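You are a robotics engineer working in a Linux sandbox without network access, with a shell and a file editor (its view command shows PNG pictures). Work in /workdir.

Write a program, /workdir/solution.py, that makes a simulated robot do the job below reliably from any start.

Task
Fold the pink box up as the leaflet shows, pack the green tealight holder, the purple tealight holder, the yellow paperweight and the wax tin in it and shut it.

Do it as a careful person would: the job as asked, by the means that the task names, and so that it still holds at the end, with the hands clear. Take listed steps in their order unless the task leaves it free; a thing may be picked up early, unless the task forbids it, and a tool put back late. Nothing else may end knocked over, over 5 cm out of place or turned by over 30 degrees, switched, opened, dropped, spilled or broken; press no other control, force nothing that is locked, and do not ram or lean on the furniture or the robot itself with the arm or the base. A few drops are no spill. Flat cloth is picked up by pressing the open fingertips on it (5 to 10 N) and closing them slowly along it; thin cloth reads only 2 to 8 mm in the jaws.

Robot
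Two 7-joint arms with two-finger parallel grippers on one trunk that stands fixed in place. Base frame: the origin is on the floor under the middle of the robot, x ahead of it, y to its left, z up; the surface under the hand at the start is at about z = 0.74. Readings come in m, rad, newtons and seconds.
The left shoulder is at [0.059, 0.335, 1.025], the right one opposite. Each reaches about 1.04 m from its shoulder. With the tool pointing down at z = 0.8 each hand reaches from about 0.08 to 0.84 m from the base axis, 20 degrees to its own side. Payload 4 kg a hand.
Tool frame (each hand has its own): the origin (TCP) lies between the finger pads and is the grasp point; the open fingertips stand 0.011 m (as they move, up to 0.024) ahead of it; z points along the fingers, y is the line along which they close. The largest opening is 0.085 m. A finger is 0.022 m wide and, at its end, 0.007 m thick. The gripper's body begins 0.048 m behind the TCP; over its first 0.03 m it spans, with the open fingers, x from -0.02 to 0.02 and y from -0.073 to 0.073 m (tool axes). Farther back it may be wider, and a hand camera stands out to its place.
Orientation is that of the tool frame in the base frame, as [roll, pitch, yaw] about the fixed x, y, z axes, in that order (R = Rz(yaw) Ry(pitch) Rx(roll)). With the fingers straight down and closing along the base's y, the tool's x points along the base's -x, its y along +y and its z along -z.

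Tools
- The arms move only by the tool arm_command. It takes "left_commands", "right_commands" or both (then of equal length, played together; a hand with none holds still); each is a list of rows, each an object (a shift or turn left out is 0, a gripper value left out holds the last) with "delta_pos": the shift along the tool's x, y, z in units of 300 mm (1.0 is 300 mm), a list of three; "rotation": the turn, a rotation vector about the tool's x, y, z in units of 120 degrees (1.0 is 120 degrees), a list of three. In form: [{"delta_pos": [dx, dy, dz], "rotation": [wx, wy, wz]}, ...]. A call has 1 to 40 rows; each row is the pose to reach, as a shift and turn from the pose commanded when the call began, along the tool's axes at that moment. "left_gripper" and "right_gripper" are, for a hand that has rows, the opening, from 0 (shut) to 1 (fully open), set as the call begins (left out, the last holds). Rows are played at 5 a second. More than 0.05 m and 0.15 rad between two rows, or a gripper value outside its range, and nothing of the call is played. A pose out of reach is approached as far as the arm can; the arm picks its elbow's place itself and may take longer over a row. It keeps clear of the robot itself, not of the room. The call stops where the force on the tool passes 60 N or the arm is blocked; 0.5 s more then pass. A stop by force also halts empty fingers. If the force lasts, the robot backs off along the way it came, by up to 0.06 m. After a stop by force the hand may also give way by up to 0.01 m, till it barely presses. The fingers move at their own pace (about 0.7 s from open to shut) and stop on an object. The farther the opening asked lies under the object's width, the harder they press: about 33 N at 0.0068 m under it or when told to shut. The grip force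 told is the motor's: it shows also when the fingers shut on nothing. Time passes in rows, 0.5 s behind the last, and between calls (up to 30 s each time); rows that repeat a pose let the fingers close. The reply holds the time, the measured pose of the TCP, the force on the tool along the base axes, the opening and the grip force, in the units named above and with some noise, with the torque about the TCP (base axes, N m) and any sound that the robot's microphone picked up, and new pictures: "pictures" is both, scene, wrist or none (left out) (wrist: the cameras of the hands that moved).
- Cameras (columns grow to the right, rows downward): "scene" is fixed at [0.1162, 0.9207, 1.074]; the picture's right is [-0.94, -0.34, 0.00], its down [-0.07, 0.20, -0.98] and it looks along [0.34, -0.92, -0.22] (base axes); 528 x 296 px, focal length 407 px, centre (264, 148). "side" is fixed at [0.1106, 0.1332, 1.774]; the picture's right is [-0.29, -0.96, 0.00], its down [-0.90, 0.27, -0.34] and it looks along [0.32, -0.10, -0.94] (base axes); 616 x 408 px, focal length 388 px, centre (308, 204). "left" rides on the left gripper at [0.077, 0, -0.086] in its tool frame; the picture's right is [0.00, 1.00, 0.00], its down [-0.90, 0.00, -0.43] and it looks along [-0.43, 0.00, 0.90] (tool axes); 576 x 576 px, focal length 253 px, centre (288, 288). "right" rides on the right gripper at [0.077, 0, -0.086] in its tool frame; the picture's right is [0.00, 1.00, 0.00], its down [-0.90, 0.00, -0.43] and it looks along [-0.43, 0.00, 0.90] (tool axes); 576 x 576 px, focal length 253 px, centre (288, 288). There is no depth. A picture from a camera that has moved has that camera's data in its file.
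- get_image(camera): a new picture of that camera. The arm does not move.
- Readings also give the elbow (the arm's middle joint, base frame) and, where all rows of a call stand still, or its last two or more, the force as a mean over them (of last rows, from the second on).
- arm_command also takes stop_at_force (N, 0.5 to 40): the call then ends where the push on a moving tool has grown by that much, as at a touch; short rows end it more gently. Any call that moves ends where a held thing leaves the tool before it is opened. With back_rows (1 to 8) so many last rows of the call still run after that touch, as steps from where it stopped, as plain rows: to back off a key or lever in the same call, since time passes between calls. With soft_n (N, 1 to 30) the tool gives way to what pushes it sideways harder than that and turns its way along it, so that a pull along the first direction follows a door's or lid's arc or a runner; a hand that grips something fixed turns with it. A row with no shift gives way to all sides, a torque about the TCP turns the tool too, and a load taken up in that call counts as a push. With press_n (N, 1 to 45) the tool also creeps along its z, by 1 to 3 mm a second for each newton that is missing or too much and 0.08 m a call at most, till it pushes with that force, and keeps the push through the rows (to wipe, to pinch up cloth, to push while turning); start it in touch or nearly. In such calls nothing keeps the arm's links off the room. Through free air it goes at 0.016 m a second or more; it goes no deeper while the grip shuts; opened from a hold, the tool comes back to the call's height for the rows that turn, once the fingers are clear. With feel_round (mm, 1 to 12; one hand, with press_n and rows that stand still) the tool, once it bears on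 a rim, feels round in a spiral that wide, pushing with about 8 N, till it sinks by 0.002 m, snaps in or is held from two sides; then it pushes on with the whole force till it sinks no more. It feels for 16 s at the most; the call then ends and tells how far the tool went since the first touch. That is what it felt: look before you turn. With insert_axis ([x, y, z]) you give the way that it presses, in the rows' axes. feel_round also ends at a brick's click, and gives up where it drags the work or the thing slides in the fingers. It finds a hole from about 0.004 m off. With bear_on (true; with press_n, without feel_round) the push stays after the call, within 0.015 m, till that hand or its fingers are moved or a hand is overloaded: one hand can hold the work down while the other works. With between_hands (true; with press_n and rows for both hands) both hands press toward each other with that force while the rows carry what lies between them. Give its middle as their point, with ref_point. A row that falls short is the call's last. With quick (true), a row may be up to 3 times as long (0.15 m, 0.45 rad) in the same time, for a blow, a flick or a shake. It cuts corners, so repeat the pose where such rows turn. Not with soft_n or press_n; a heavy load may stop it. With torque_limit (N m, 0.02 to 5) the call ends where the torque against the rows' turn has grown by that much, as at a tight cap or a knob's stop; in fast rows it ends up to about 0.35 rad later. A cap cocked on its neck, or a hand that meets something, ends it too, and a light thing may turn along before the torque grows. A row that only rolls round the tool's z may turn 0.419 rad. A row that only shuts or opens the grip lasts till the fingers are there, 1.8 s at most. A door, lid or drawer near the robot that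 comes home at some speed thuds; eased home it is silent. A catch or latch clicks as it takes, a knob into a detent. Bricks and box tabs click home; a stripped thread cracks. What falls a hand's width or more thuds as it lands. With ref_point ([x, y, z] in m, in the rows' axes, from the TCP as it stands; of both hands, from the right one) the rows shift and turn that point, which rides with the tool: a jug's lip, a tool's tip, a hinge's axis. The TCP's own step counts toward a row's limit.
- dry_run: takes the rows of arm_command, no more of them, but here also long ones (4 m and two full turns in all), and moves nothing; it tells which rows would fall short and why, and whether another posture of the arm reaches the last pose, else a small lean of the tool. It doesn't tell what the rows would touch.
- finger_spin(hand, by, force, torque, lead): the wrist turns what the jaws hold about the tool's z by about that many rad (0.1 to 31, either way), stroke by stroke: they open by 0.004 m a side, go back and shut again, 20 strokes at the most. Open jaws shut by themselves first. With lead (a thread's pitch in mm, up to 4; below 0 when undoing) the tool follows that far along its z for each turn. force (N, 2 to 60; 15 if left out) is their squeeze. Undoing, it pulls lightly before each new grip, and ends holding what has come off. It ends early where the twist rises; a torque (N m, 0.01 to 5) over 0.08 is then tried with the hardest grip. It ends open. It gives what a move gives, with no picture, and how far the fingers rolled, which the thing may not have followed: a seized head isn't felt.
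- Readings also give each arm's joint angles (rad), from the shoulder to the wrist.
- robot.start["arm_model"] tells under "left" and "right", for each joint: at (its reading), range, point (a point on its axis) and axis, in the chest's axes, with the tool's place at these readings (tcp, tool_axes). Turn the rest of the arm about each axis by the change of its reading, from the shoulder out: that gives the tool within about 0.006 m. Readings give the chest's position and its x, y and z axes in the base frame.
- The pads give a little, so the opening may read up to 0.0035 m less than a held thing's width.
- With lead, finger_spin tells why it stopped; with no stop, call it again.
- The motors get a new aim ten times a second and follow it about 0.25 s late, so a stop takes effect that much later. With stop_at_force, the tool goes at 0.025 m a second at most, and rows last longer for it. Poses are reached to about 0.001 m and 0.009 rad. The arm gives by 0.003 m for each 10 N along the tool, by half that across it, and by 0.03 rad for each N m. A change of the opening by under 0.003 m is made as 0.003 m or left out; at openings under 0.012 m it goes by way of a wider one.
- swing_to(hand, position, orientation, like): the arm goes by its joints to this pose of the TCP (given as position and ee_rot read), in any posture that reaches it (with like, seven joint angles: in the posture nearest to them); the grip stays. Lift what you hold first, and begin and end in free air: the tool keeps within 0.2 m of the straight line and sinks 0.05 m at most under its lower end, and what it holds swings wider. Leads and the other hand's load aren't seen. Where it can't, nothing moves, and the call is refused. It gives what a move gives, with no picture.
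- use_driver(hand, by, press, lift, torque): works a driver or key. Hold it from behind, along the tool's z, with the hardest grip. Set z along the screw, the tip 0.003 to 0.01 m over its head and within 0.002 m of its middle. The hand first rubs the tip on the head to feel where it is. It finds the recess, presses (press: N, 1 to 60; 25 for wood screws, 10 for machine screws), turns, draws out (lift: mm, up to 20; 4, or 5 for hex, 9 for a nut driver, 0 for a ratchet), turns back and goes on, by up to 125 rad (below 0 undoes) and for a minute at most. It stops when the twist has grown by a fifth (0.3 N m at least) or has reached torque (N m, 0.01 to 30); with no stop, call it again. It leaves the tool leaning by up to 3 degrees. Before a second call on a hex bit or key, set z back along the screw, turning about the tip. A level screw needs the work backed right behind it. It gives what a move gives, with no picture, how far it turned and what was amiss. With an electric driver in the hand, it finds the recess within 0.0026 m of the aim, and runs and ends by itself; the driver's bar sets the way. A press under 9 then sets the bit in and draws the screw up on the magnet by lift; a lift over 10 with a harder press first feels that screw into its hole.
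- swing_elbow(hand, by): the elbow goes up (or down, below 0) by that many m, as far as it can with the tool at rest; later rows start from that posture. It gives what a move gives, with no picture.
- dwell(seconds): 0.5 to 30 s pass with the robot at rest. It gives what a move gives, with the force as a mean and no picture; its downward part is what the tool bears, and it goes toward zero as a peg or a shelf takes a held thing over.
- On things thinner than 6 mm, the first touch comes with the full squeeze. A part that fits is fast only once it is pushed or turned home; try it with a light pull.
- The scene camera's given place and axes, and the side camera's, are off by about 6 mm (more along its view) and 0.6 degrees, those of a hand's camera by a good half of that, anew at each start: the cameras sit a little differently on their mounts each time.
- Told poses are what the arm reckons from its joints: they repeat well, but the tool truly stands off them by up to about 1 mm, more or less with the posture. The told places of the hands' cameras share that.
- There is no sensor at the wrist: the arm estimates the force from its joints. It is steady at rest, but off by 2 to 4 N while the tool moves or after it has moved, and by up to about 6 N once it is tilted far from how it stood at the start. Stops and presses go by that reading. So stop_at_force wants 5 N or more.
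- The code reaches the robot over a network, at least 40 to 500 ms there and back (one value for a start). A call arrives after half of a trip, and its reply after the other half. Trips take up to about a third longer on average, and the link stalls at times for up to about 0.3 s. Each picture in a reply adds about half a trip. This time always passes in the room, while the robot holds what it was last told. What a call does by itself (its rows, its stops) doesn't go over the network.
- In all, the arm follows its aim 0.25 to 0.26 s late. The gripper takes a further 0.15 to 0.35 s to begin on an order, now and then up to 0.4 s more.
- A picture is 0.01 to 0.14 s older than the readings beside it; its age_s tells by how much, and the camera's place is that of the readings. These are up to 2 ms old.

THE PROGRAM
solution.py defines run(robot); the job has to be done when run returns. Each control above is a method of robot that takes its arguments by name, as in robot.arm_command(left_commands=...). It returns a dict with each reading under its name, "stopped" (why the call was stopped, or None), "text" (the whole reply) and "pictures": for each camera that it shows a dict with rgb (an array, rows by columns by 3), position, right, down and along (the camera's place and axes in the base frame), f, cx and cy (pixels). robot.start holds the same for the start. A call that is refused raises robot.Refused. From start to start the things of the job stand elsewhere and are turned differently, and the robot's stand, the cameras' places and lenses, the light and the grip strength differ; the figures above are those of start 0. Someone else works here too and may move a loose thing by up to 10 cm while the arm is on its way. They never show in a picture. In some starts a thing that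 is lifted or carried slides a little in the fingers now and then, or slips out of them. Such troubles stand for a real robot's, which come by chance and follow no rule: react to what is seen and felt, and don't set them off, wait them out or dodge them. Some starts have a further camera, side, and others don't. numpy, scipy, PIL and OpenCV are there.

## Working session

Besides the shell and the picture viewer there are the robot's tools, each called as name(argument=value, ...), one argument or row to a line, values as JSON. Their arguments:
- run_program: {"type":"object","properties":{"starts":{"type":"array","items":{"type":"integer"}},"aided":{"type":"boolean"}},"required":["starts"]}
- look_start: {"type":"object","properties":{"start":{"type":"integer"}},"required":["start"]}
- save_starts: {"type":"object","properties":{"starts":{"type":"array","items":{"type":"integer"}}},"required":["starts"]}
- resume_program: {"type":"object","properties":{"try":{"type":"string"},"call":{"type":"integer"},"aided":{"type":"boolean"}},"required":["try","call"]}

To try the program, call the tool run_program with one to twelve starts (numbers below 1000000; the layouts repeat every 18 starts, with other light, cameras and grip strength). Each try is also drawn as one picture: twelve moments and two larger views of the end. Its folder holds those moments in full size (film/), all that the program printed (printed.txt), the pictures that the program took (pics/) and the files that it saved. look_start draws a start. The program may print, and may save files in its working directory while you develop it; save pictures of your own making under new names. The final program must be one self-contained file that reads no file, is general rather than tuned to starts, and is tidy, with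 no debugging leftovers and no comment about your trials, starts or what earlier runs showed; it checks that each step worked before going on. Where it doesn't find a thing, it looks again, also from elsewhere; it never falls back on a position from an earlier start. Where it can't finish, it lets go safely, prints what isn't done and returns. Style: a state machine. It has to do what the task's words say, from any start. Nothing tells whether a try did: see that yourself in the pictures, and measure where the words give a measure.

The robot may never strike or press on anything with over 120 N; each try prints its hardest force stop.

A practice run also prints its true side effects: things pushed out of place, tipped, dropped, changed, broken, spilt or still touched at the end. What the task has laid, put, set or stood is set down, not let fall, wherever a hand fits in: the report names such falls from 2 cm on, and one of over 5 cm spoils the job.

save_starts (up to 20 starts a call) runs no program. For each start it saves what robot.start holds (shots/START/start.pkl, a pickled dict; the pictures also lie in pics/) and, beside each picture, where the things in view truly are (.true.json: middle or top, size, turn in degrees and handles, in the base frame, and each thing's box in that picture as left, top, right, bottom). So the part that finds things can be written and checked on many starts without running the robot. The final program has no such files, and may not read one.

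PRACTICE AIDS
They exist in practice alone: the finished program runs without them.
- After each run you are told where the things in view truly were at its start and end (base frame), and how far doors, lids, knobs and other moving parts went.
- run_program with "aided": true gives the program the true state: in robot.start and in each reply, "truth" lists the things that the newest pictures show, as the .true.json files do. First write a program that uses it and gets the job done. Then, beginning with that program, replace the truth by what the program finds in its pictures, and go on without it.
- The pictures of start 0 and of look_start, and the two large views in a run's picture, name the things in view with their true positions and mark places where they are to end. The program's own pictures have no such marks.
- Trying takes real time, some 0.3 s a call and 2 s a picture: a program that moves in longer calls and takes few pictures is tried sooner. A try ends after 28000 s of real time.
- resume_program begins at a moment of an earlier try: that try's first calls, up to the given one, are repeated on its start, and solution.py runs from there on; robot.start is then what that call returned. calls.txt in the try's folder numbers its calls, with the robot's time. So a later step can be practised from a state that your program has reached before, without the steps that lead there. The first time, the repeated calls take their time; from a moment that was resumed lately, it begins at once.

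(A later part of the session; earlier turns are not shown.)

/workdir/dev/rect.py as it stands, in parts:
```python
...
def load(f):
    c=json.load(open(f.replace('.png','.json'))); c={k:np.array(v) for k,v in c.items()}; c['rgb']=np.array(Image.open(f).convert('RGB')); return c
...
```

```bash
cd /workdir; cat dev/steps.py; echo ------; cat dev/e4.py; echo -----; cat dev/e5.py
```

```text
def hold(g,B,h,x,y,l,laz,cam,depth=9):
    H=lambda z: tipT(B,[x,y,z],lean(l,laz),az(cam))
    g.go(**{h:H(80),'g'+h[0]:0}); z=touch(g,B,h,H,12,-5)
    g.go(**{h:H(z-depth)}); return H
def side(g,B,sg,peak=140):
    w,h=('left','right') if sg<0 else ('right','left')
    a=180 if sg<0 else 0
    S=Sec(B,(sg*86.6,30),a)
    g.go(**{w:S.edge(55,0,0)+np.pad([[0],[0],[0.08]],((0,1),(3,0))),'g'+w[0]:0})
    z0=touch(g,B,w,lambda z:S.edge(54,z),8,-5); S.o[2]=z0; g.go(**{w:S.edge(54,2)})
    hold(g,B,h,-sg*40,-35,15,180-a,-90,10)
    def arc(t): d=8-t/20; c,s=cs(t); return S.edge((49-d)*c,-0.8+(49-0.7*d)*s)
    g.go(**{w:[S.edge(54,-0.5),arc(0)]},step=0.004)
    g.go(**{w:[arc(t) for t in list(np.arange(1.5,15,1.5))+list(np.arange(15,56,2.5))]}); 
    def under(t,d=10):
        l=np.interp(t,[30,90,130,160],[0,15,15,10]); u,z=corner(t,49); c,s=cs(l)
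        if t<90-l: return S.edge(u-d*s,z-d*c,l)
        u,z=corner(t,np.interp(t,[120,160],[49-d,46])); return S.edge(u,z,l)
    P=[arc(45),S.edge(44,28),S.edge(53,20),S.edge(52,8)]+[under(t) for t in np.arange(20,peak+1,5)]
    g.go(**{w:P},hold=1); st(g,B,'flat'); live(g)
    g.go(**{w:[under(t) for t in np.arange(peak-10,69,-10)]+[S.edge(30,70)]}); ang(g,'rest')
def ear(g,B,sg,fb,wd=16):
    w='left' if sg<0 else 'right'; op=0.05
    hinge=v3(sg*86.6,fb*68.2,0); i=v3(-sg,0,0); o=v3(0,fb,0)
    T=lambda c,z,opn=op: tipT(B,[c[0],c[1],z],lean(0,0),az(-90),opn)
    def at(phi,rho=42):
        c,s=cs(phi); d=c*o+s*i; m=-c*i+s*o
        pts=[(a*i+b*o) for a,b in ((0,11),(0,-11),(7.5,11),(7.5,-11),(13.5,7.5),(13.5,-7.5))]
        k=min(pts,key=lambda p:p@m+1e-3*(p@d))
        soft=np.array([np.exp(-(p@m)/2) for p in pts]); kk=sum(p*x for p,x in zip(pts,soft))/soft.sum()
        f=hinge+(rho-kk@d)*d+(1.5-k@m)*m-i*np.interp(phi,[0,130],[10,3])
        return f-i*op*500
    g.go(**{w:T(at(-25),85),'g'+w[0]:op/0.085})
    c=hinge+i*(wd/2-1.5)-o*(38-11)
    g.go(**{w:[T(at(-25),27)]+[T(at(p),27) for p in range(-10,131,10)]+[T(c,27)]},hold=1); live(g)
    g.go(**{w:T(c,27),'g'+w[0]:wd/85},hold=3); live(g)
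    g.go(**{w:T(c,27),'g'+w[0]:op/0.085},hold=2)
    g.go(**{w:[T(at(p),27) for p in range(130,69,-15)]+[T(at(70),85)]}); live(g,'rest')
def up(g,*hs,dz=0.09):
    P={}
    for h in hs: P[h]=g.cmd[h].copy(); P[h][2,3]+=dz
    g.go(**P)


def crimp(g,B,w,S,L,top,d0=8):
    g.go(**{w:S.edge(L+7,80),'g'+w[0]:0})
    def arc(t): d=d0-t/20; c,s=cs(t); return S.edge((L-d)*c,-0.8+(L-0.7*d)*s)
    g.go(**{w:[S.edge(L+7,8),S.edge(L+7,-0.3)]}); g.go(**{w:arc(0)},step=0.004); st(g,B,'edge')
    g.go(**{w:[arc(t) for t in list(np.arange(1.5,15,1.5))+list(np.arange(15,36,2.5))]}); st(g,B); live(g)
    g.go(**{w:[arc(t) for t in list(np.arange(37.5,top+1,2.5))]}); st(g,B); live(g)
    c,s=cs(top-25)
    g.go(**{w:[arc(top-10),arc(top-20),S.edge((L+6)*c,(L+3)*s),S.edge(L+6,L+10),S.edge(L+10,90)]}); live(g,'rel')
def hold2(g,B,h,x,y,l,laz,cam,f=30,side=(0,0)):
    z=lean(l,laz); d=v3(side[0],side[1],-f)
    H=lambda p: tipT(B,v3(x,y,3)+p,z,az(cam))
    g.go(**{h:H(v3(0,0,80)),'g'+h[0]:0}); g.go(**{h:H(v3(0,0,6))}); g.go(**{h:[H(v3(0,0,0)),H(d)]},hold=2,step=0.004)
    print('hold',btip(g,B,h),F(g,B,h)); return H
def roll(g,B,w,cam=0):
    def T(y,z,l,op):
        c,s=cs(l); return tipT(B,[0,y-op/2*c,z-op/2*s],lean(l,-90),az(cam),op/1000)
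    G='g'+w[0]
    g.go(**{w:T(-190,90,0,48),G:48/85})
    g.go(**{w:[T(-190,6,0,48),T(-178,10,0,48),T(-168,24,0,48),T(-152,43,5,48)]},step=0.01)
    for y,z,l,op in ((-122,63,10,48),(-90,72,15,48),(-64,66,20,48),(-48,57,22,48),(-40,51,22,48),(-40,49,22,38),(-39,38,14,36),(-39,24,0,35),(-52,22,0,22),(-63.5,20,0,9),(-65,20,0,4)):
        g.go(**{w:T(y,z,l,op),G:op/85},step=0.005,hold=1); print((y,z,round(g.last[w+'_opening']*1000),g.last[w+'_finger_force']),F(g,B,w),snd(g),end=''); A=live(g)
        if y>-100 and A.get('fw',90)<20: return
    g.go(**{w:T(-57,20,0,22),G:22/85},hold=2); live(g,'open')
    g.go(**{w:T(-57,100,0,22)}); ang(g,'rest',('side',w))
PATHS={'a':[('l',-160,22),('l',-145,45),('l',-115,68),('l',-80,80),('l',-55,80),('l',-42,74),('l',-32,64),('l',-26,54),('t',-45,46),('t',-40,36),('t',-42,26),('t',-52,16),('t',-62,12),('t',-68,12)],
'b':[('l',-160,22),('l',-145,45),('l',-115,66),('l',-85,74),('l',-62,72),('l',-48,66),('l',-38,58),('l',-32,52),('t',-48,45),('t',-43,36),('t',-44,26),('t',-52,16),('t',-62,12),('t',-68,12)],
'c':[('l',-160,22),('l',-145,45),('l',-115,66),('l',-85,74),('l',-62,72),('l',-48,66),('l',-34,58),('l',-18,54),('t',-36,48),('t',-40,38),('t',-46,28),('t',-54,16),('t',-62,12),('t',-66,12),('t',-70,12),('t',-74,12)]}
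def roll2(g,B,w,path,cam=-90,v=True,x=0):
    T=lambda y,z: tipT(B,[x,y,z],lean(0,0),az(cam))      # y = finger middle
    lead=lambda y,z:T(y-11,z); trail=lambda y,z:T(y+11,z)
    g.go(**{w:lead(-181,80),'g'+w[0]:0}); g.go(**{w:[lead(-181,2),lead(-166,2)]},step=0.01)
    out=[]
    for k,y,z in PATHS[path]:
        g.go(**{w:(lead if k=='l' else trail)(y,z)},step=0.006); A={SHORT[k]:a for k,a in angles(g.last).items()}; out.append((A,F(g,B,w)))
        if v: print(btip(g,B,w)[1:],F(g,B,w)[1:],snd(g),' '.join('%s=%.0f'%(k,A[k]) for k in ('Ls','LF','RF','fw','top','in') if k in A),flush=True)
        if 'click' in g.last['text'] or g.last['stopped'] or (np.linalg.norm(F(g,B,w))>35): break
    g.go(**{w:[trail(-55,12),trail(-55,80)]}); return out
def stand(g,B,h,cam=90,l=6,v=False,press=9):
    def T(a,b):
        a=v3(a[0],70,a[1]); b=v3(-b[0],70,b[1]); y=(a-b); w=np.linalg.norm(y); y/=w
        z=rot([1,0,0],-l)@np.cross(y,[0,-1,0]); op=min(w-4.2,85.3)
        return tipT(B,(a+b)/2,z,az(cam),op/1000),op/85.3
    def at(th,rho=51):
        c,s=cs(th); hgt=37.4+(57-rho)*0.48; return v3(86.6+hgt*c-rho*s,1.5+hgt*s+rho*c)
    def other(a,zb): return v3(np.sqrt(89.5**2-(zb-a[1])**2)-a[0],zb)
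    G='g'+h[0]; a=at(70)+[0,6]
    g.go(**{h:T(a+[0,40],other(a,64)+[0,40])[0],G:1})
    P=[T(a,other(a,66))[0]]+[T(at(t),other(at(t),63))[0] for t in range(70,91,5)]
    g.go(**{h:P},step=0.008); v and (st(g,B),live(g))
    a=at(90)
    for t in (70,75,80,85,90):
        p,o=T(a,at(t)); g.go(**{h:p,G:o},step=0.004); v and (print(round(g.last[h+'_opening']*1000),F(g,B,h),end=''),live(g))
    p,o=T(a-[0,press],a-[0,press]); g.go(**{h:p},step=0.004); v and (print(round(g.last[h+'_opening']*1000),F(g,B,h),end=''),live(g))
------
def run(robot):
    g=Rig(robot); B=box_from_truth(robot.start)
    side(g,B,-1)
    up(g,'left','right'); g.go(left=tipT(B,[-150,0,120],lean(0,0),az(-90)))
    side(g,B,1)
    g.go(right=tipT(B,[150,0,100],lean(0,0),az(-90)))
    ear(g,B,1,-1); ear(g,B,1,1)
    up(g,'left'); g.go(left=tipT(B,[-150,0,120],lean(0,0),az(-90)))
    B=box_from_truth(g.pic('side'))
    hold(g,B,'right',40,-20,10,0,-90)
    ear(g,B,-1,1); ear(g,B,-1,-1); ang(g,'ears',('side','scene'))
-----
def run(robot):
    g=Rig(robot); up(g,'right'); g.sync(); B=box_from_truth(g.pic('side'))
    g.go(left=tipT(B,[-60,-170,120],lean(0,0),az(-90)),right=tipT(B,[0,20,110],lean(0,0),az(180)))
    H=lambda z:tipT(B,[0,20,z],lean(8,90),az(90)); g.go(right=H(100)); g.go(right=H(6)); g.go(right=H(-10),step=.004,hold=1)
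    crimp(g,B,'left',Sec(B,(0,-124),-90,False,-0.5),49,50)
    g.go(right=H(100)); B=box_from_truth(g.pic('side')); print(B[:2,3])
    stand(g,B,'right',v=True)
    roll2(g,B,'left','c',-90,True); ang(g,'end',('side','left'))
    up(g,'right'); ang(g,'end',('side','left'))
```

```bash
cd /workdir; cat dev/sim.py; echo ------; cat dev/t1.py
```

```text
import mujoco, numpy as np, cv2, copy
from scipy.spatial.transform import Rotation as Rot
from scipy.spatial import ConvexHull
HANDS=('left','right')
def mir(p): return [(-x,y) for x,y in p]
def sym(p): return p+mir(p)[::-1]
EF=[(88.5,-68.2),(134,-68.2),(134,-107.8),(124,-128.3),(88.5,-128.3)]; EB=[(88.5,68.2),(134,68.2),(134,104.3),(124,125.2),(88.5,125.2)]
SD=[(86.6,-68.2),(135.8,-68.2),(135.8,68.2),(86.6,68.2)]; WG=[(82.2,127),(90,128.8),(100.3,135.3),(111.3,148.8),(123.2,173.8),(123.2,231.8),(82.2,247.2)]
# name,parent,outline,pivot,axis,crease length
PAN=[('right side','base',SD,(86.6,0),(0,-1),136),('left side','base',mir(SD),(-86.6,0),(0,1),136),
('right front ear','right side',EF,(111,-68.2),(-1,0),46),('left front ear','left side',mir(EF),(-111,-68.2),(-1,0),46),
('right back ear','right side',EB,(111,68.2),(1,0),46),('left back ear','left side',mir(EB),(-111,68.2),(1,0),46),
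('front wall','base',sym([(87.5,-71.6),(87.5,-120.7)]),(0,-71.6),(-1,0),173),('wall top','front wall',sym([(83.8,-120.7),(83.8,-127.6)]),(0,-120.7),(-1,0),168),
('inner wall','wall top',sym([(83.8,-127.6),(81,-174.4)]),(0,-127.6),(-1,0),168),
('back wall','base',sym([(86.6,71.6),(86.6,120.8)]),(0,71.6),(1,0),173),('lid','back wall',sym([(82.2,120.8),(82.2,253.6)]),(0,120.8),(1,0),164),
('lid flap','lid',sym([(77.2,253.6),(65.7,294.3)]),(0,253.6),(1,0),154),
('right lid wing','lid',WG,(82.2,190),(0,-1),120),('left lid wing','lid',mir(WG),(-82.2,190),(0,1),120)]
def fm(a,s=1e-3): return ' '.join('%.6g'%(x*s) for x in np.ravel(a))
def build(mu_cc,mu_t,mu_p,mu_f,items):
    meshes=[]
    def mesh(n,v): meshes.append('<mesh name="%s" vertex="%s"/>'%(n,fm(v))); return n
    prism=lambda o:[(x,y,z) for x,y in o for z in (-1.5,1.5)]
    def kids(par):
        s=''
        for n,p,o,pv,ax,L in PAN:
            if p==par: s+='<body name="%s"><joint name="%s" pos="%s 0" axis="%d %d 0" armature="3e-5" damping="%g" stiffness="1"/><geom class="c" mesh="%s"/>%s</body>'%(n,n,fm(pv),*ax,L*4e-5,mesh(n,prism(o)),kids(n))
        return s
    box='<body name="base" pos="0 0 0.7415"><freejoint/><geom class="c" mesh="%s"/>%s</body>'%(mesh('base',prism(sym([(86.6,-71.6),(86.6,71.6)]))),kids('base'))
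    ex=lambda pts,w:[(x,y,z) for y,z in pts for x in (-w,w)]
    f0=-25.6
    mesh('pad',ex([(f0,51),(f0+4.2,51),(f0+7.5,48),(f0+7.5,13.5),(f0,13.5)],11)); mesh('rib',ex([(f0+4.2,51),(f0+13.5,41),(f0+13.5,13.5),(f0+2,13.5)],7.5))
    mesh('fol',ex([(f0+2,13),(f0+13.5,15),(5,2),(3,-5),(-22,1)],13.5)); mesh('spr',ex([(-5,4),(4,-5),(42,40),(33,48)],19.5)); mesh('cpl',ex([(-5,0),(5,-3),(11,47),(1,49)],9)); mesh('drv',ex([(-5,-6),(-5,6),(35,2),(35,-9)],10))
    hands='';eq='';act='';ten=''
    for h in HANDS:
        f=''
        for k,q in (('a','1 0 0 0'),('b','0 0 0 1')):
            n=h+k; sg=1 if k=='a' else -1
            f+=f'''<body name="{n}drv" pos="0 {sg*.0306} .0549" quat="{q}"><joint name="{n}drv" axis="1 0 0" range="0 .83" armature=".005" damping=".1" solreflimit=".005 1"/><geom class="g" mesh="drv"/>
<body name="{n}cpl" pos="0 .0315 -.0041"><joint axis="1 0 0" range="-1.57 0" stiffness=".1" springref="2" armature=".001" solreflimit=".005 1" solimplimit=".95 .99 .001"/><geom class="g" mesh="cpl"/></body></body>
<body name="{n}spr" pos="0 {sg*.0132} .0609" quat="{q}"><joint axis="1 0 0" range="-.2967 .85" armature=".001" stiffness=".05" springref="2.62" damping=".00125"/><geom class="g" mesh="spr"/>
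<body name="{n}fol" pos="0 .055 .0375"><joint axis="1 0 0" pos="0 -.018 .0065" range="-.8727 .8727" armature=".001"/><geom class="g" mesh="fol"/><geom class="g" mesh="rib"/><geom class="g" name="{n}pad" mesh="pad" friction="{mu_p}" priority="2"/><site name="{n}pad" pos="0 {f0/1000} .032"/></body></body>'''
            eq+=f'<connect anchor="0 0 0" body1="{n}fol" body2="{n}cpl" solimp=".95 .99 .001" solref=".005 1"/>'
        eq+=f'<joint joint1="{h}adrv" joint2="{h}bdrv" solimp=".95 .99 .001" solref=".005 1"/>'
        ten+=f'<fixed name="{h}"><joint joint="{h}adrv" coef=".5"/><joint joint="{h}bdrv" coef=".5"/></fixed>'
        hands+=f'''<body name="{h}aim" mocap="true"><site name="{h}aim"/></body><body name="{h}"><freejoint name="{h}"/><inertial pos="0 0 0" mass="1.5" diaginertia=".01 .01 .01"/><site name="{h}tcp"/>
<body name="{h}b" pos="0 0 -.1384"><geom class="g" type="box" size=".02 .037 .012" pos="0 0 .066"/><geom class="g" type="cylinder" size=".04 .03" pos="0 0 .024"/><geom class="g" type="cylinder" size=".047 .08" pos="0 0 -.086"/><geom class="g" type="box" size=".02 .022 .015" pos=".075 0 .036"/>{f}</body></body>'''
        for i,(kp,kv) in enumerate([(1900,100)]*3+[(33,1.3)]*3): act+=f'<position site="{h}tcp" refsite="{h}aim" gear="{fm(np.eye(6)[i],1)}" kp="{kp}" kv="{kv}"/>'
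        act+=f'<position tendon="{h}" kp="100" kv="5" forcerange="-3.6 3.6"/>'
    it=''.join('<body pos="%g %g .756"><freejoint/><geom type="cylinder" size=".026 .011" mass=".06" contype="1" conaffinity="15"/></body>'%p for p in items)
    xml=f'''<mujoco><compiler angle="radian"/><option timestep="0.002" integrator="implicitfast" cone="elliptic" impratio="10"><flag multiccd="enable"/></option>
<default><geom solref=".004 1" solimp=".95 .99 .001"/><default class="c"><geom type="mesh" density="170" friction="{mu_cc}" contype="1" conaffinity="15"/></default><default class="g"><geom type="mesh" density="500" friction="{mu_f}" priority="1" contype="2" conaffinity="9"/></default></default>
<asset>{''.join(meshes)}</asset><worldbody><geom type="plane" size="1 1 1" pos="0 0 .74" friction="{mu_t}" priority="1" contype="8" conaffinity="3"/>{box}{hands}{it}</worldbody><contact><pair geom1="leftapad" geom2="leftbpad" solref=".004 1" solimp=".95 .99 .001"/><pair geom1="rightapad" geom2="rightbpad" solref=".004 1" solimp=".95 .99 .001"/></contact><tendon>{ten}</tendon><equality>{eq}<joint name="latch" joint1="inner wall" polycoef="1.5708 0 0 0 0" active="false"/><joint joint1="wall top" polycoef="1.5708 0 0 0 0" active="false"/><joint joint1="front wall" polycoef="1.5708 0 0 0 0" active="false"/></equality><actuator>{act}</actuator></mujoco>'''
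    xml=xml.replace('<body name="left','<body gravcomp="1" name="left').replace('<body name="right','<body gravcomp="1" name="right')
    for n,*_ in PAN: xml=xml.replace('<body gravcomp="1" name="%s"'%n,'<body name="%s"'%n)
    return mujoco.MjModel.from_xml_string(xml)
class Sim:
    def __init__(s,mu_cc=.5,mu_t=.45,mu_p=.8,mu_f=.5,My=1.,ratio=.57,peaks={},items=(),off=(0,0,0)):
        s.m=m=build(mu_cc,mu_t,mu_p,mu_f,items); s.d=d=mujoco.MjData(m); s.names=[p[0] for p in PAN]; s.ratio=ratio; s.off=off
        s.j=np.array([m.joint(n).id for n in s.names]); s.q=m.jnt_qposadr[s.j]; s.My=np.array([p[5] for p in PAN])*My/1000
        s.peak=np.radians([max(10,peaks.get(n,10)) for n in s.names]); s.rest=s.restof(s.peak); d.qpos[s.q]=s.rest; s.cmd={}; s.grip={h:1. for h in HANDS}; s.gq={h:0. for h in HANDS}; s.film=[]; s.maxf=0; s.heard=''
        for h,y in (('left',-.3),('right',.3)):
            a=m.joint(h).qposadr[0]; d.qpos[a:a+7]=[y,0,1,0,0,1,0]; s.cmd[h]=(np.array([y,0,1.]),Rot.from_quat([0,1,0,0])); s.aim(h,*s.cmd[h])
        s.steps(100); s.start=s.reply()
    def restof(s,p): return np.maximum(0,s.ratio*(p-np.radians(10)))
    def aim(s,h,p,R): i=s.m.body(h+'aim').mocapid[0]; s.d.mocap_pos[i]=p; s.d.mocap_quat[i]=R.as_quat(scalar_first=True)
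    def steps(s,n):
        m,d=s.m,s.d
        for _ in range(n//5):
            q=d.qpos[s.q]; up=q>s.peak; s.rest=np.where(up,s.rest+s.restof(q)-s.restof(s.peak),s.rest); s.peak=np.maximum(s.peak,q)
            e=s.peak-s.rest; lo=np.maximum(0,s.rest-e-q)*s.ratio; s.rest=s.rest-lo; s.peak=s.peak-lo/s.ratio
            m.jnt_stiffness[s.j]=s.My/(s.peak-s.rest); m.qpos_spring[s.q]=s.rest
            if not d.eq_active[-1] and q[6]>1.48 and q[6:9].sum()>4.64 and q[7]>1.3 and q[8]>1.3: d.eq_active[-3:]=1; s.heard='click'
            for k,h in enumerate(HANDS):
                w=np.arcsin(.037/.0575)-np.arcsin((.037-(1-s.grip[h])*.0426)/.0575)+(.06 if s.grip[h]==0 else 0); s.gq[h]+=np.clip(w-s.gq[h],-.012,.012); d.ctrl[7*k+6]=s.gq[h]
            mujoco.mj_step(m,d,5)
    def meas(s,h): b=s.d.body(h); return b.xpos.copy(),Rot.from_matrix(b.xmat.reshape(3,3))
    def force(s,h): k=7*HANDS.index(h); return -s.cmd_R(h).apply(s.d.actuator_force[k:k+3])
    def cmd_R(s,h): return Rot.from_quat(s.d.mocap_quat[s.m.body(h+'aim').mocapid[0]],scalar_first=True)
    def ang(s): return dict(zip(s.names,np.degrees(s.d.qpos[s.q])))
    def reply(s,stop=None):
        d=s.d; r={'t':d.time,'stopped':stop,'text':'t:'+('\nsound: '+s.heard if s.heard else ''),'pictures':{}}; s.heard=''
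        for k,h in enumerate(HANDS):
            p,R=s.meas(h); r.update({h+'_position':p,h+'_ee_rot':R.as_euler('xyz'),h+'_force':np.round(s.force(h),1),h+'_opening':float(np.linalg.norm(d.site(h+'apad').xpos-d.site(h+'bpad').xpos)),h+'_finger_force':round(float(d.actuator_force[7*k+6])*9.2,1),h+'_joint angles':[0]*7})
        b=d.body('base'); M=b.xmat.reshape(3,3)
        r['truth']=[{'name':'pink box '+n,'now':a} for n,a in s.ang().items()]+[{'name':'pink box','centre':np.round(b.xpos+[s.off[0]/1000,s.off[1]/1000,0],4).tolist(),'yaw':round(float(np.degrees(np.arctan2(M[1,0],M[0,0])))+s.off[2],1),'tilt':round(float(np.degrees(np.arccos(min(1,M[2,2])))))}]
        return r
    def get_image(s,camera): return s.reply()
    def dwell(s,seconds): s.steps(int(seconds*500)); return s.reply()
    def arm_command(s,stop_at_force=None,pictures=None,**kw):
        hs=[h for h in HANDS if h+'_commands' in kw]; base=dict(s.cmd); stop=None; f0={h:s.force(h) for h in hs}
        for h in hs: s.grip[h]=kw.get(h+'_gripper',s.grip[h])
        for i in range(len(kw[hs[0]+'_commands'])):
            prev=dict(s.cmd); new={}
            for h in hs: r=kw[h+'_commands'][i]; p,R=base[h]; new[h]=(p+R.apply(np.array(r['delta_pos'])*.3),R*Rot.from_rotvec(np.array(r['rotation'])*np.radians(120)))
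            n=20 if not stop_at_force else max(20,int(max(np.linalg.norm(new[h][0]-prev[h][0]) for h in hs)/.00025))
            dR={h:(prev[h][1].inv()*new[h][1]).as_rotvec() for h in hs}; RR={h:prev[h][1]*Rot.from_rotvec(np.outer(np.arange(1,n+1)/n,dR[h])) for h in hs}
            for k in range(n):
                for h in hs: t=(k+1)/n; s.cmd[h]=(prev[h][0]*(1-t)+new[h][0]*t,RR[h][k]); s.aim(h,*s.cmd[h])
                s.steps(5)
                if stop_at_force and any(np.linalg.norm(s.force(h)-f0[h])>stop_at_force+5 for h in hs): stop='the force on the tool changed by as much as was asked'; break
            if any(np.linalg.norm(s.force(h))>60 for h in hs): stop='force over 60'
            s.maxf=max([s.maxf]+[np.linalg.norm(s.force(h)) for h in hs])
            if stop:
                for h in HANDS: s.cmd[h]=s.meas(h); s.aim(h,*s.cmd[h])
                break
        s.steps(200); s.film.append((s.d.geom_xpos.copy(),s.d.geom_xmat.copy())); return s.reply(stop)
    def draw(s,frames,views=((0,0),),c=(0,0,40),sc=1.6,size=(320,260),out='dev/a.png',cols=4):
        m=s.m; ims=[]
        for i in frames:
            P,M=s.film[i]
            for azm,el in views:
                a,e=np.radians([azm,el]); v=np.array([np.cos(e)*np.cos(a),np.cos(e)*np.sin(a),np.sin(e)]); r=np.array([-np.sin(a),np.cos(a),0]); u=np.cross(v,r)
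                X,Y=np.meshgrid(np.arange(size[0]),np.arange(size[1])); im=np.full((size[1],size[0],3),235,np.uint8); zb=np.full(im.shape[:2],-1e9)
                for g in range(1,m.ngeom):
                    z=m.geom_size[g]
                    if m.geom_type[g]==7: k=m.geom_dataid[g]; V=m.mesh_vert[m.mesh_vertadr[k]:m.mesh_vertadr[k]+m.mesh_vertnum[k]]
                    elif m.geom_type[g]==6: V=np.array([[i,j,k] for i in (-1,1) for j in (-1,1) for k in (-1,1)])*z
                    else: V=np.array([[z[0]*np.cos(t),z[0]*np.sin(t),k*z[1]] for t in np.arange(12)*np.pi/6 for k in (-1,1)])
                    W=(V@M[g].reshape(3,3).T+P[g]-[0,0,.74])*1000-c; Q=np.stack([size[0]/2+sc*W@r,size[1]/2-sc*W@u,W@v],1); H=ConvexHull(Q)
                    n=m.body(m.geom_bodyid[g]).name; card=n in s.names or n=='base'; col=np.array([(250,150,180),(120,200,120),(130,160,250),(240,200,90)][('ear' in n)+2*('wing' in n or 'inner' in n)+3*('flap' in n or 'top' in n)] if card else (110,110,110))
                    for t,q in zip(H.simplices,H.equations):
                        if q[2]>1e-4:
                            mk=np.zeros(im.shape[:2],np.uint8); cv2.fillConvexPoly(mk,np.round(Q[t,:2]*16).astype(np.int32),1,shift=4); yy,xx=np.nonzero(mk); zz=np.minimum(-(q[0]*xx+q[1]*yy+q[3])/q[2],Q[t,2].max()); ok=zz>zb[yy,xx]
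                            nn=q[:3]*[sc,sc,1]; nn/=np.linalg.norm(nn); zb[yy[ok],xx[ok]]=zz[ok]; im[yy[ok],xx[ok]]=col*(.45+.55*abs(nn@[.3,-.5,.8]))
                cv2.putText(im,str(i),(3,12),0,.4,(0,0,0)); ims.append(im)
        ims+=[ims[0]*0]*(-len(ims)%cols); cv2.imwrite(out,np.vstack([np.hstack(ims[k:k+cols]) for k in range(0,len(ims),cols)])[...,::-1])
------
import sys,os; sys.path.insert(0,'dev')
from sim import *
exec(open('dev/lib0.py').read().replace("'log.txt'","'/dev/null'").replace("print('  STOP'","0 and print('  STOP'")); exec(open('dev/steps.py').read())
def trial(a,v=False):
    off,path,mu,mp=a
    s=Sim(peaks={**{n:(133 if 'side' in n else 162) for n,*_ in PAN[:6]},'wall top':45},mu_cc=mu,mu_p=mp,mu_f=mp,off=off)
    g=Rig(s); B=box_from_truth(s.start)
    g.go(left=tipT(B,[-60,-170,120],lean(0,0),az(-90)))
    stand(g,B,'right',v=v); n=len(s.film); A=s.ang()
    o=roll2(g,B,'left',path,-90,v)
    if v: s.draw(np.minimum(len(s.film)-1,n+np.array([-7,-5,-3,-1,6,8,9,10,11,12,13,15])),views=((40,12),),c=(0,0,55),sc=1.3)
    return '%s%3d/%2d/%d,%d'%('+' if s.d.eq_active[-1] else '-',max(x[0]['LF'] for x in o),max(np.linalg.norm(x[1]) for x in o[:13]),A['left side'],A['right side'])
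if __name__=='__main__':
    print(trial(((0,0,0),'b',1.,.8),True))
    from multiprocessing import Pool
    P=Pool(2)
    for off in ((0,0,0),(3,3,0),(-3,-3,0)):
        print(off,*[p+':'+' '.join(P.map(trial,[(off,p,*mu) for mu in ((.6,.6),(1.,1.))])) for p in 'abc'])
```

View /workdir/start0/pics/000_side.png

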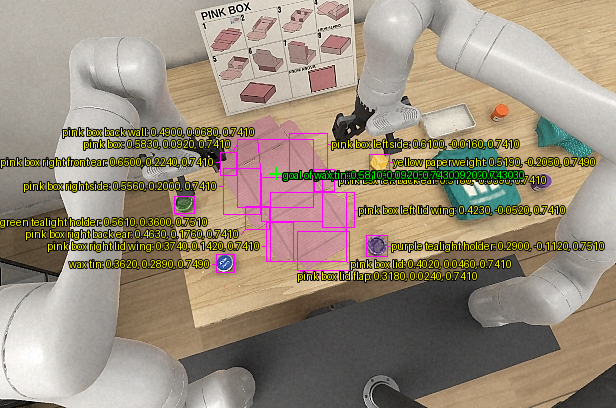

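```bash
cd /workdir; ls runs; ls runs/021_start7 runs/021_start7/pics runs/021_start7/film; cat runs/021_start7/printed.txt; cat dev/m.py; tail -60 runs/021_start7/calls.txt | cut -c1-160
```

```text
002_start17
003_start17
004_start17
005_start17
006_start17
007_start17
008_start17
009_start17
010_start7
011_start7
012_start7
013_start7
014_start7
015_start7
016_start7
017_start7
018_start7
019_start7
020_start3
020_start7
021_start7
runs/021_start7:
calls.txt
film
film.png
log.txt
pics
printed.txt
solution.py

runs/021_start7/film:
00_130s.png
01_130s.png
02_139s.png
03_139s.png
04_148s.png
05_156s.png
06_164s.png
07_174s.png
08_183s.png
09_183s.png
10_193s.png
11_201s.png

runs/021_start7/pics:
079_scene.json
079_scene.png
081_side.json
081_side.png
096_side.json
096_side.png
128_side.json
128_side.png
129_left.json
129_left.png
131_side.json
131_side.png
132_left.json
132_left.png
edge #9 l[  -0.3 -181.7   -0.4] F[ -0.7 -10.2   4.9] r[-2.1 22.4  3.7] F[ 5.4 -2.6 22.8] 
 #10 l[  -1.1 -176.2   24.2] F[  0.6 -11.    1.8] r[-3.  24.2  3.8] F[ 3.   0.1 21.3] 
    >  Ls=70 Rs=70 LF=87 RF=87 LB=86 RB=88 fw=5 top=9 in=8
 #11 l[  -1.1 -168.2   33.7] F[ -0.6 -10.    2.9] r[-3.  24.9  3.8] F[ 2.6  0.8 20.9] 
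    >  Ls=70 Rs=70 LF=87 RF=87 LB=86 RB=88 top=24 in=16
    > rel Ls=70 Rs=70 LF=87 RF=87 LB=86 RB=88 top=8 in=2
[0.434 0.037]
 #16 l[  -3.1 -197.2   89.3] F[ 0.4 -0.2 -0.5] r[-8.8 69.9 52.1] F[ 2.9 -1.4  2.3] 
    >  Ls=70 Rs=90 LF=87 LB=86 RB=88 top=8 in=2
85 [ 1.2 -0.9  1.9]    >  Ls=70 Rs=87 LF=87 LB=86 RB=87 top=8 in=2
80 [ 2.9 -0.9  3.7]    >  Ls=73 Rs=85 LF=87 LB=86 RB=87 top=8 in=2
75 [2.9 0.5 4. ]    >  Ls=79 Rs=80 LF=87 LB=85 RB=87 top=8 in=2
71 [2.9 0.4 3.5]    >  Ls=85 Rs=78 LF=87 LB=86 RB=86 top=8 in=2
67 [ 2.5 -0.4  2.8]    >  Ls=92 Rs=70 LF=87 LB=86 RB=86 top=8 in=2
69 [ 2.1 -1.7  4.6]    >  Ls=92 Rs=70 LF=87 LB=86 RB=86 top=8 in=2
[-171.2   22.5] [-2.4 -1.3]  Ls=92 LF=87 RF=87 fw=4 top=11 in=4
[-155.5   45.1] [-1.8 -2.1]  Ls=92 LF=87 RF=87 fw=9 top=15 in=7
[-125.6   65.9] [-2.3 -1.5]  Ls=92 LF=88 RF=87 fw=14 top=19 in=9
[-95.4  74.5] [-0.6 -0.7]  Ls=70 LF=87 RF=86 fw=-0 top=8 in=2
[-72.7  72.3] [ 0.5 -0.5]  Ls=70 LF=87 RF=86 fw=-0 top=8 in=2
[-59.5  67.2] [0.4 0.2]  Ls=70 LF=87 RF=86 fw=-0 top=8 in=2
[-44.9  58.8] [-0.3 -0.4]  Ls=70 LF=87 RF=86 fw=-0 top=8 in=2
[-28.7  54.6] [ 0.8 -0.4]  Ls=70 LF=87 RF=86 fw=-0 top=8 in=2
[-24.9  48.9] [ 0.5 -0.7]  Ls=70 LF=87 RF=86 fw=-0 top=8 in=2
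[-29.1  38.9] [ 0.  -0.6]  Ls=70 LF=87 RF=86 fw=-0 top=8 in=2
[-35.1  28.7] [-0.1  0.1]  Ls=70 LF=87 RF=86 fw=-0 top=8 in=2
[-43.6  16.1] [ 0.9 -0.2]  Ls=70 LF=87 RF=86 fw=-0 top=8 in=2
[-50.9  12.6] [ 1.1 -1.5]  Ls=70 LF=87 RF=86 fw=-0 top=8 in=2
[-55.   12.5] [ 0.8 -1.5]  Ls=70 LF=87 RF=86 fw=-0 top=8 in=2
[-58.8  12.7] [0.6 0.2]  Ls=70 LF=87 RF=86 fw=-0 top=8 in=2
[-62.5  12.6] [0.7 0.1]  Ls=70 LF=87 RF=86 fw=-0 top=8 in=2
   >> end #43 Ls=70 Rs=70 LF=87 RF=86 LB=87 RB=87 top=8 in=2 ([0.492, 0.023, 0.742], -97.0, 0)
   >> end #46 Ls=70 Rs=70 LF=87 RF=86 LB=87 RB=87 top=8 in=2 ([0.492, 0.023, 0.742], -97.0, 0)
import sys
from PIL import Image
# usage: m.py out cols scale files[:x0,y0,x1,y1]
out,cols,sc=sys.argv[1],int(sys.argv[2]),float(sys.argv[3])
ims=[]
for f in sys.argv[4:]:
    c=None
    if ':' in f: f,c=f.split(':'); c=tuple(map(int,c.split(',')))
    im=Image.open(f).convert('RGB')
    if c: im=im.crop(c)
    ims.append(im.resize((int(im.width*sc),int(im.height*sc)),Image.LANCZOS))
w=max(i.width for i in ims); h=max(i.height for i in ims)
W=Image.new('RGB',(w*cols,h*((len(ims)+cols-1)//cols)))
for k,i in enumerate(ims): W.paste(i,((k%cols)*w,(k//cols)*h))
W.save(out)
45 103.6 s arm_command
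46 104.5 s arm_command
47 105.9 s arm_command
48 110.5 s arm_command
49 112.4 s arm_command
50 114.2 s arm_command
51 116.5 s arm_command
52 118.6 s arm_command
53 123.2 s arm_command
54 125.3 s arm_command
55 127.3 s arm_command
56 129.5 s arm_command
57 129.7 s get_image
58 130.1 s get_image
59 131.7 s arm_command
60 131.9 s get_image
61 135.6 s arm_command
62 139.2 s arm_command
63 140.5 s arm_command
64 142.3 s arm_command
65 143.9 s arm_command
66 146.1 s arm_command
67 147.6 s arm_command
68 152.0 s arm_command
69 153.9 s arm_command
70 155.7 s arm_command
71 157.1 s arm_command
72 157.3 s get_image
73 159.2 s arm_command
74 161.9 s arm_command
75 162.9 s arm_command
76 164.3 s arm_command
77 165.8 s arm_command
78 167.3 s arm_command
79 168.7 s arm_command
80 170.1 s arm_command
81 171.1 s arm_command
82 173.8 s arm_command
83 175.4 s arm_command
84 177.2 s arm_command
85 179.3 s arm_command
86 181.4 s arm_command
87 183.0 s arm_command
88 185.1 s arm_command
89 186.5 s arm_command
90 187.8 s arm_command
91 189.0 s arm_command
92 190.2 s arm_command
93 191.3 s arm_command
94 192.7 s arm_command
95 193.9 s arm_command
96 194.8 s arm_command
97 195.8 s arm_command
98 196.8 s arm_command
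99 198.3 s arm_command
100 198.5 s get_image
101 198.9 s get_image
102 200.4 s arm_command
103 200.7 s get_image
104 201.1 s get_image
```

View /workdir/runs/021_start7/film.png

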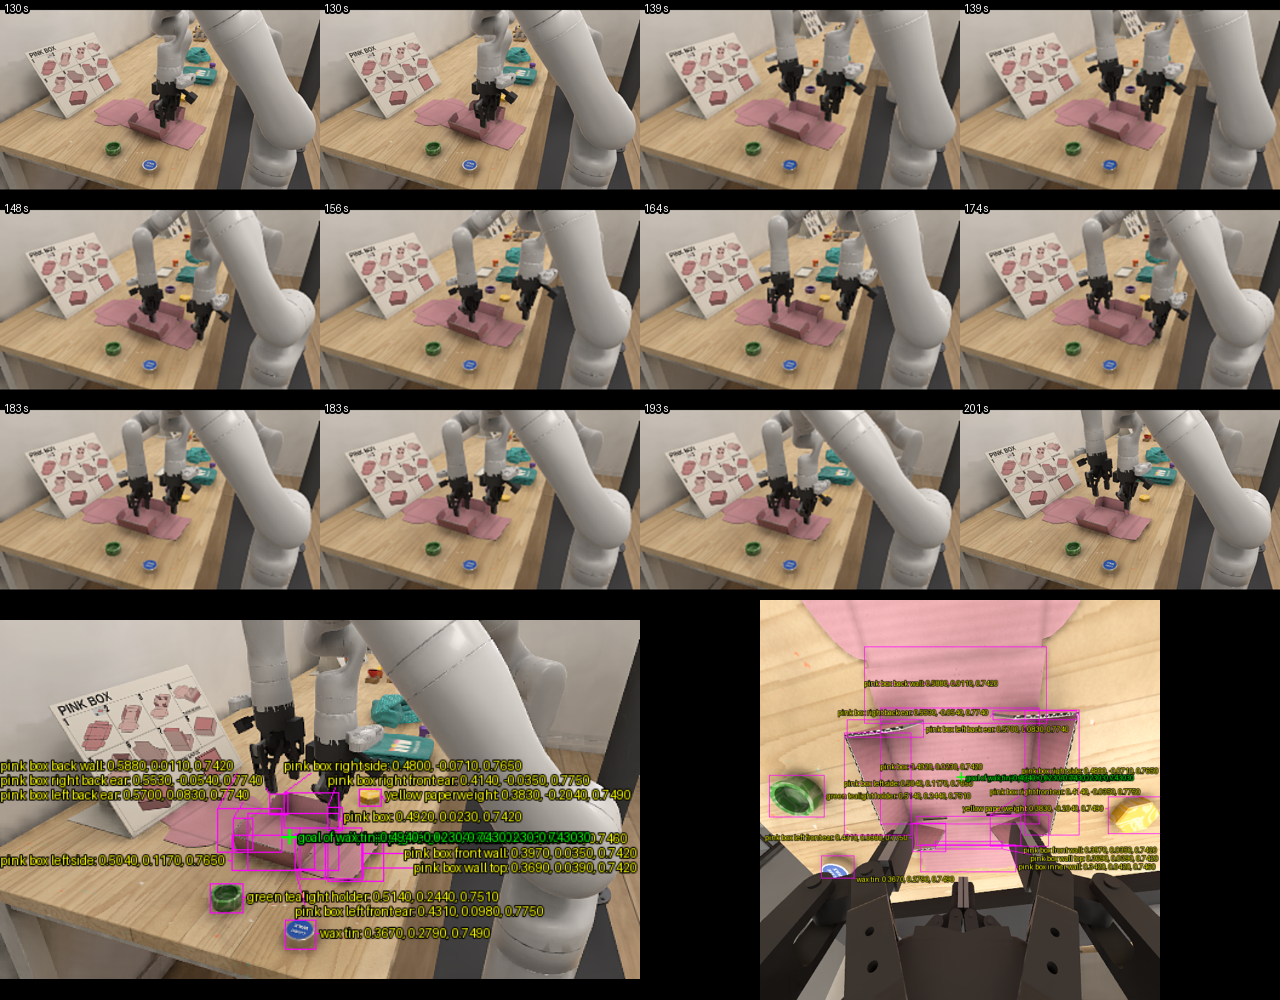

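```bash
cd /workdir; ls runs/020_start7/pics runs/020_start3/pics; cat shots/7/pics/000_side.true.json | head -c 3000
```

```text
runs/020_start3/pics:
000_left.json
000_left.png
000_right.json
000_right.png
000_scene.json
000_scene.png
000_side.json
000_side.png
002_left.json
002_left.png
004_left.json
004_left.png
005_left.json
005_left.png
007_left.json
007_left.png
011_right.json
011_right.png
012_right.json
012_right.png
014_right.json
014_right.png

runs/020_start7/pics:
000_left.json
000_left.png
000_right.json
000_right.png
000_scene.json
000_scene.png
000_side.json
000_side.png
002_left.json
002_left.png
004_left.json
004_left.png
005_left.json
005_left.png
007_left.json
007_left.png
011_right.json
011_right.png
012_right.json
012_right.png
014_right.json
014_right.png
{"time_s": 0.0, "things": [{"name": "pink box", "centre": [0.427, 0.036, 0.741], "size": [0.173, 0.143, 0.003], "yaw": -103.0, "tilt": 0, "foot_top_z": [0.74, 0.743], "box": [253, 177, 319, 237]}, {"name": "green tealight holder", "centre": [0.514, 0.244, 0.751], "size": [0.052, 0.052, 0.022], "yaw": 124.0, "tilt": 0, "foot_top_z": [0.74, 0.762], "box": [204, 208, 222, 226]}, {"name": "pink box inside", "top": [0.429, 0.035, 0.743], "size": [0.146, 0.106], "yaw": -103.0}, {"name": "purple tealight holder", "centre": [0.476, -0.268, 0.751], "size": [0.052, 0.052, 0.022], "yaw": -67.0, "tilt": 0, "foot_top_z": [0.74, 0.762], "box": [350, 136, 367, 153]}, {"name": "yellow paperweight", "centre": [0.383, -0.204, 0.749], "size": [0.056, 0.048, 0.018], "yaw": 157.0, "tilt": 0, "foot_top_z": [0.74, 0.758], "box": [349, 170, 366, 188]}, {"name": "wax tin", "centre": [0.367, 0.279, 0.749], "size": [0.046, 0.046, 0.018], "yaw": -1.0, "tilt": 0, "foot_top_z": [0.74, 0.758], "box": [218, 256, 235, 272]}, {"name":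 "pink box right back ear", "centre": [0.495, -0.094, 0.741], "handles": [[0.517, -0.095, 0.741]], "moves": "turns", "axis": [-0.23, -0.97, 0.0], "pivot": [0.468, -0.089, 0.741], "now": 0.0, "shut_open": [90.0, 0.0], "box": [301, 158, 319, 178]}, {"name": "pink box right lid wing", "centre": [0.59, -0.106, 0.741], "handles": [[0.597, -0.122, 0.741]], "moves": "turns", "axis": [-0.97, 0.23, 0.0], "pivot": [0.591, -0.087, 0.741], "now": 0.0, "shut_open": [90.0, 0.0], "box": [287, 128, 306, 162]}, {"name": "pink box left side", "centre": [0.453, 0.144, 0.741], "moves": "turns", "axis": [0.97, -0.23, 0.0], "pivot": [0.447, 0.12, 0.741], "now": 0.0, "shut_open": [90.0, 0.0], "box": [238, 195, 266, 241]}, {"name": "pink box left front ear", "centre": [0.358, 0.166, 0.741], "handles": [[0.333, 0.162, 0.741]], "moves": "turns", "axis": [0.23, 0.97, 0.0], "pivot": [0.386, 0.16, 0.741], "now": -0.0, "shut_open": [90.0, 0.0], "box": [251, 236, 270, 258]}, {"name": "pink box left back ear", "centre": [0.546, 0.122, 0.741], "handles": [[0.564, 0.107, 0.741]], "moves": "turns", "axis": [-0.23, -0.97, 0.0], "pivot": [0.519, 0.129, 0.741], "now": 0.0, "shut_open": [90.0, 0.0], "box": [235, 179, 252, 199]}, {"name": "pink box right side", "centre": [0.402, -0.073, 0.741], "moves": "turns", "axis": [-0.97, 0.23, 0.0], "pivot": [0.408, -0.049, 0.741], "now": 0.0, "shut_open": [90.0, 0.0], "box": [305, 173, 334, 218]}, {"name": "pink box back wall", "centre": [0.521, 0.014, 0.741], "moves": "turns", "axis": [-0.23, -0.97, 0.0], "pivot": [0.497, 0.019, 0.741], "now": -0.0, "shut_open": [90.0, 0.0], "box": [248, 163, 305, 193]}, {"name": "pink box lid", "centre": [0.61, -0.007, 0.741], "moves": "turns", "axis": [-0.23, -0.97, 0.0], "pivot": [0.545, 0.008, 0.741], "now": 0.0, "shut_open": [90.0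, 0.0], "box": [238, 126, 299, 179]}, {"name": "pink box left lid wing", "centre": [0.635, 0.09, 0.741], "handles": [[0.65, 0.101, 0.741]], "moves": "turns", "axis": [0.97, -0.23, 0.
```

```bash
cd /workdir; for r in 010 011 012 013; do echo == $r; cut -c1-170 runs/${r}_start7/printed.txt | grep -E "Ls=1[3-9]|Rs=1[3-9]|left side': 1[3-9]|right side': 1[3-9]|flat|rest" | head -12; done; python3 - <<'E'
import json
d=json.load(open('shots/7/pics/000_side.true.json'))
for t in d['things']:
    if 'now' in t: print(t['name'],t.get('shut_open'),t.get('handles'),[k for k in t if k not in('name','centre','handles','moves','axis','pivot','now','shut_open','box')])
    else: print(t)
E
```

```text
== 010
flat #10 l[-55.1  31.1  16.1] F[ 0.   0.  -1.2] r[ 35.1 -34.5   3.5] F[ 2.6 -0.2  3. ] 
   >> flat #11  ([0.426, 0.029, 0.741], -104.0, 0)
   >> rest #13  ([0.426, 0.029, 0.741], -104.0, 0)
flat #25 l[-35.4 -33.8   2. ] F[-2.6 -3.3 21. ] r[54.6 30.2 28.6] F[ 0.8 -0.5  0. ] 
   >> flat #26  ([0.426, 0.029, 0.741], -104.0, 0)
   >> rest #28  ([0.426, 0.029, 0.741], -104.0, 0)
   >> rest #37  ([0.426, 0.028, 0.741], -104.0, 0)
   >> rest #45  ([0.426, 0.028, 0.741], -104.0, 0)
== 011
== 012
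== 013
flat #11 l[-61.6  30.6  22.3] F[-12.3  -3.1  12.4] r[ 35.1 -34.4   2.5] F[ 7.5  0.3 21.7] 
    >  Ls=148 LF=-31 LB=-31
   >> rest #13 Ls=77 LF=-17 LB=-17 ([0.428, 0.035, 0.741], -104.0, 0)
flat #26 l[-36.3 -34.3   2. ] F[-4.7 -2.5 22. ] r[61.6 31.  21.8] F[16.5 -0.7 12.1] 
    >  Ls=77 Rs=148 LF=-17 RF=-31 LB=-17 RB=-31
   >> rest #28 Ls=77 Rs=77 LF=-17 RF=-16 LB=-17 RB=-16 ([0.429, 0.037, 0.741], -103.0, 0)
   >> rest #35 Ls=77 Rs=77 LF=-17 RF=-11 LB=-17 RB=-15 ([0.429, 0.036, 0.741], -103.0, 0)
   >> rest #41 Ls=77 Rs=77 LF=-17 LB=-17 RB=-11 ([0.429, 0.036, 0.741], -103.0, 0)
{'name': 'pink box', 'centre': [0.427, 0.036, 0.741], 'size': [0.173, 0.143, 0.003], 'yaw': -103.0, 'tilt': 0, 'foot_top_z': [0.74, 0.743], 'box': [253, 177, 319, 237]}
{'name': 'green tealight holder', 'centre': [0.514, 0.244, 0.751], 'size': [0.052, 0.052, 0.022], 'yaw': 124.0, 'tilt': 0, 'foot_top_z': [0.74, 0.762], 'box': [204, 208, 222, 226]}
{'name': 'pink box inside', 'top': [0.429, 0.035, 0.743], 'size': [0.146, 0.106], 'yaw': -103.0}
{'name': 'purple tealight holder', 'centre': [0.476, -0.268, 0.751], 'size': [0.052, 0.052, 0.022], 'yaw': -67.0, 'tilt': 0, 'foot_top_z': [0.74, 0.762], 'box': [350, 136, 367, 153]}
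{'name': 'yellow paperweight', 'centre': [0.383, -0.204, 0.749], 'size': [0.056, 0.048, 0.018], 'yaw': 157.0, 'tilt': 0, 'foot_top_z': [0.74, 0.758], 'box': [349, 170, 366, 188]}
{'name': 'wax tin', 'centre': [0.367, 0.279, 0.749], 'size': [0.046, 0.046, 0.018], 'yaw': -1.0, 'tilt': 0, 'foot_top_z': [0.74, 0.758], 'box': [218, 256, 235, 272]}
pink box right back ear [90.0, 0.0] [[0.517, -0.095, 0.741]] []
pink box right lid wing [90.0, 0.0] [[0.597, -0.122, 0.741]] []
pink box left side [90.0, 0.0] None []
pink box left front ear [90.0, 0.0] [[0.333, 0.162, 0.741]] []
pink box left back ear [90.0, 0.0] [[0.564, 0.107, 0.741]] []
pink box right side [90.0, 0.0] None []
pink box back wall [90.0, 0.0] None []
pink box lid [90.0, 0.0] None []
pink box left lid wing [90.0, 0.0] [[0.65, 0.101, 0.741]] []
pink box lid flap [90.0, 0.0] [[0.706, -0.03, 0.741]] []
```

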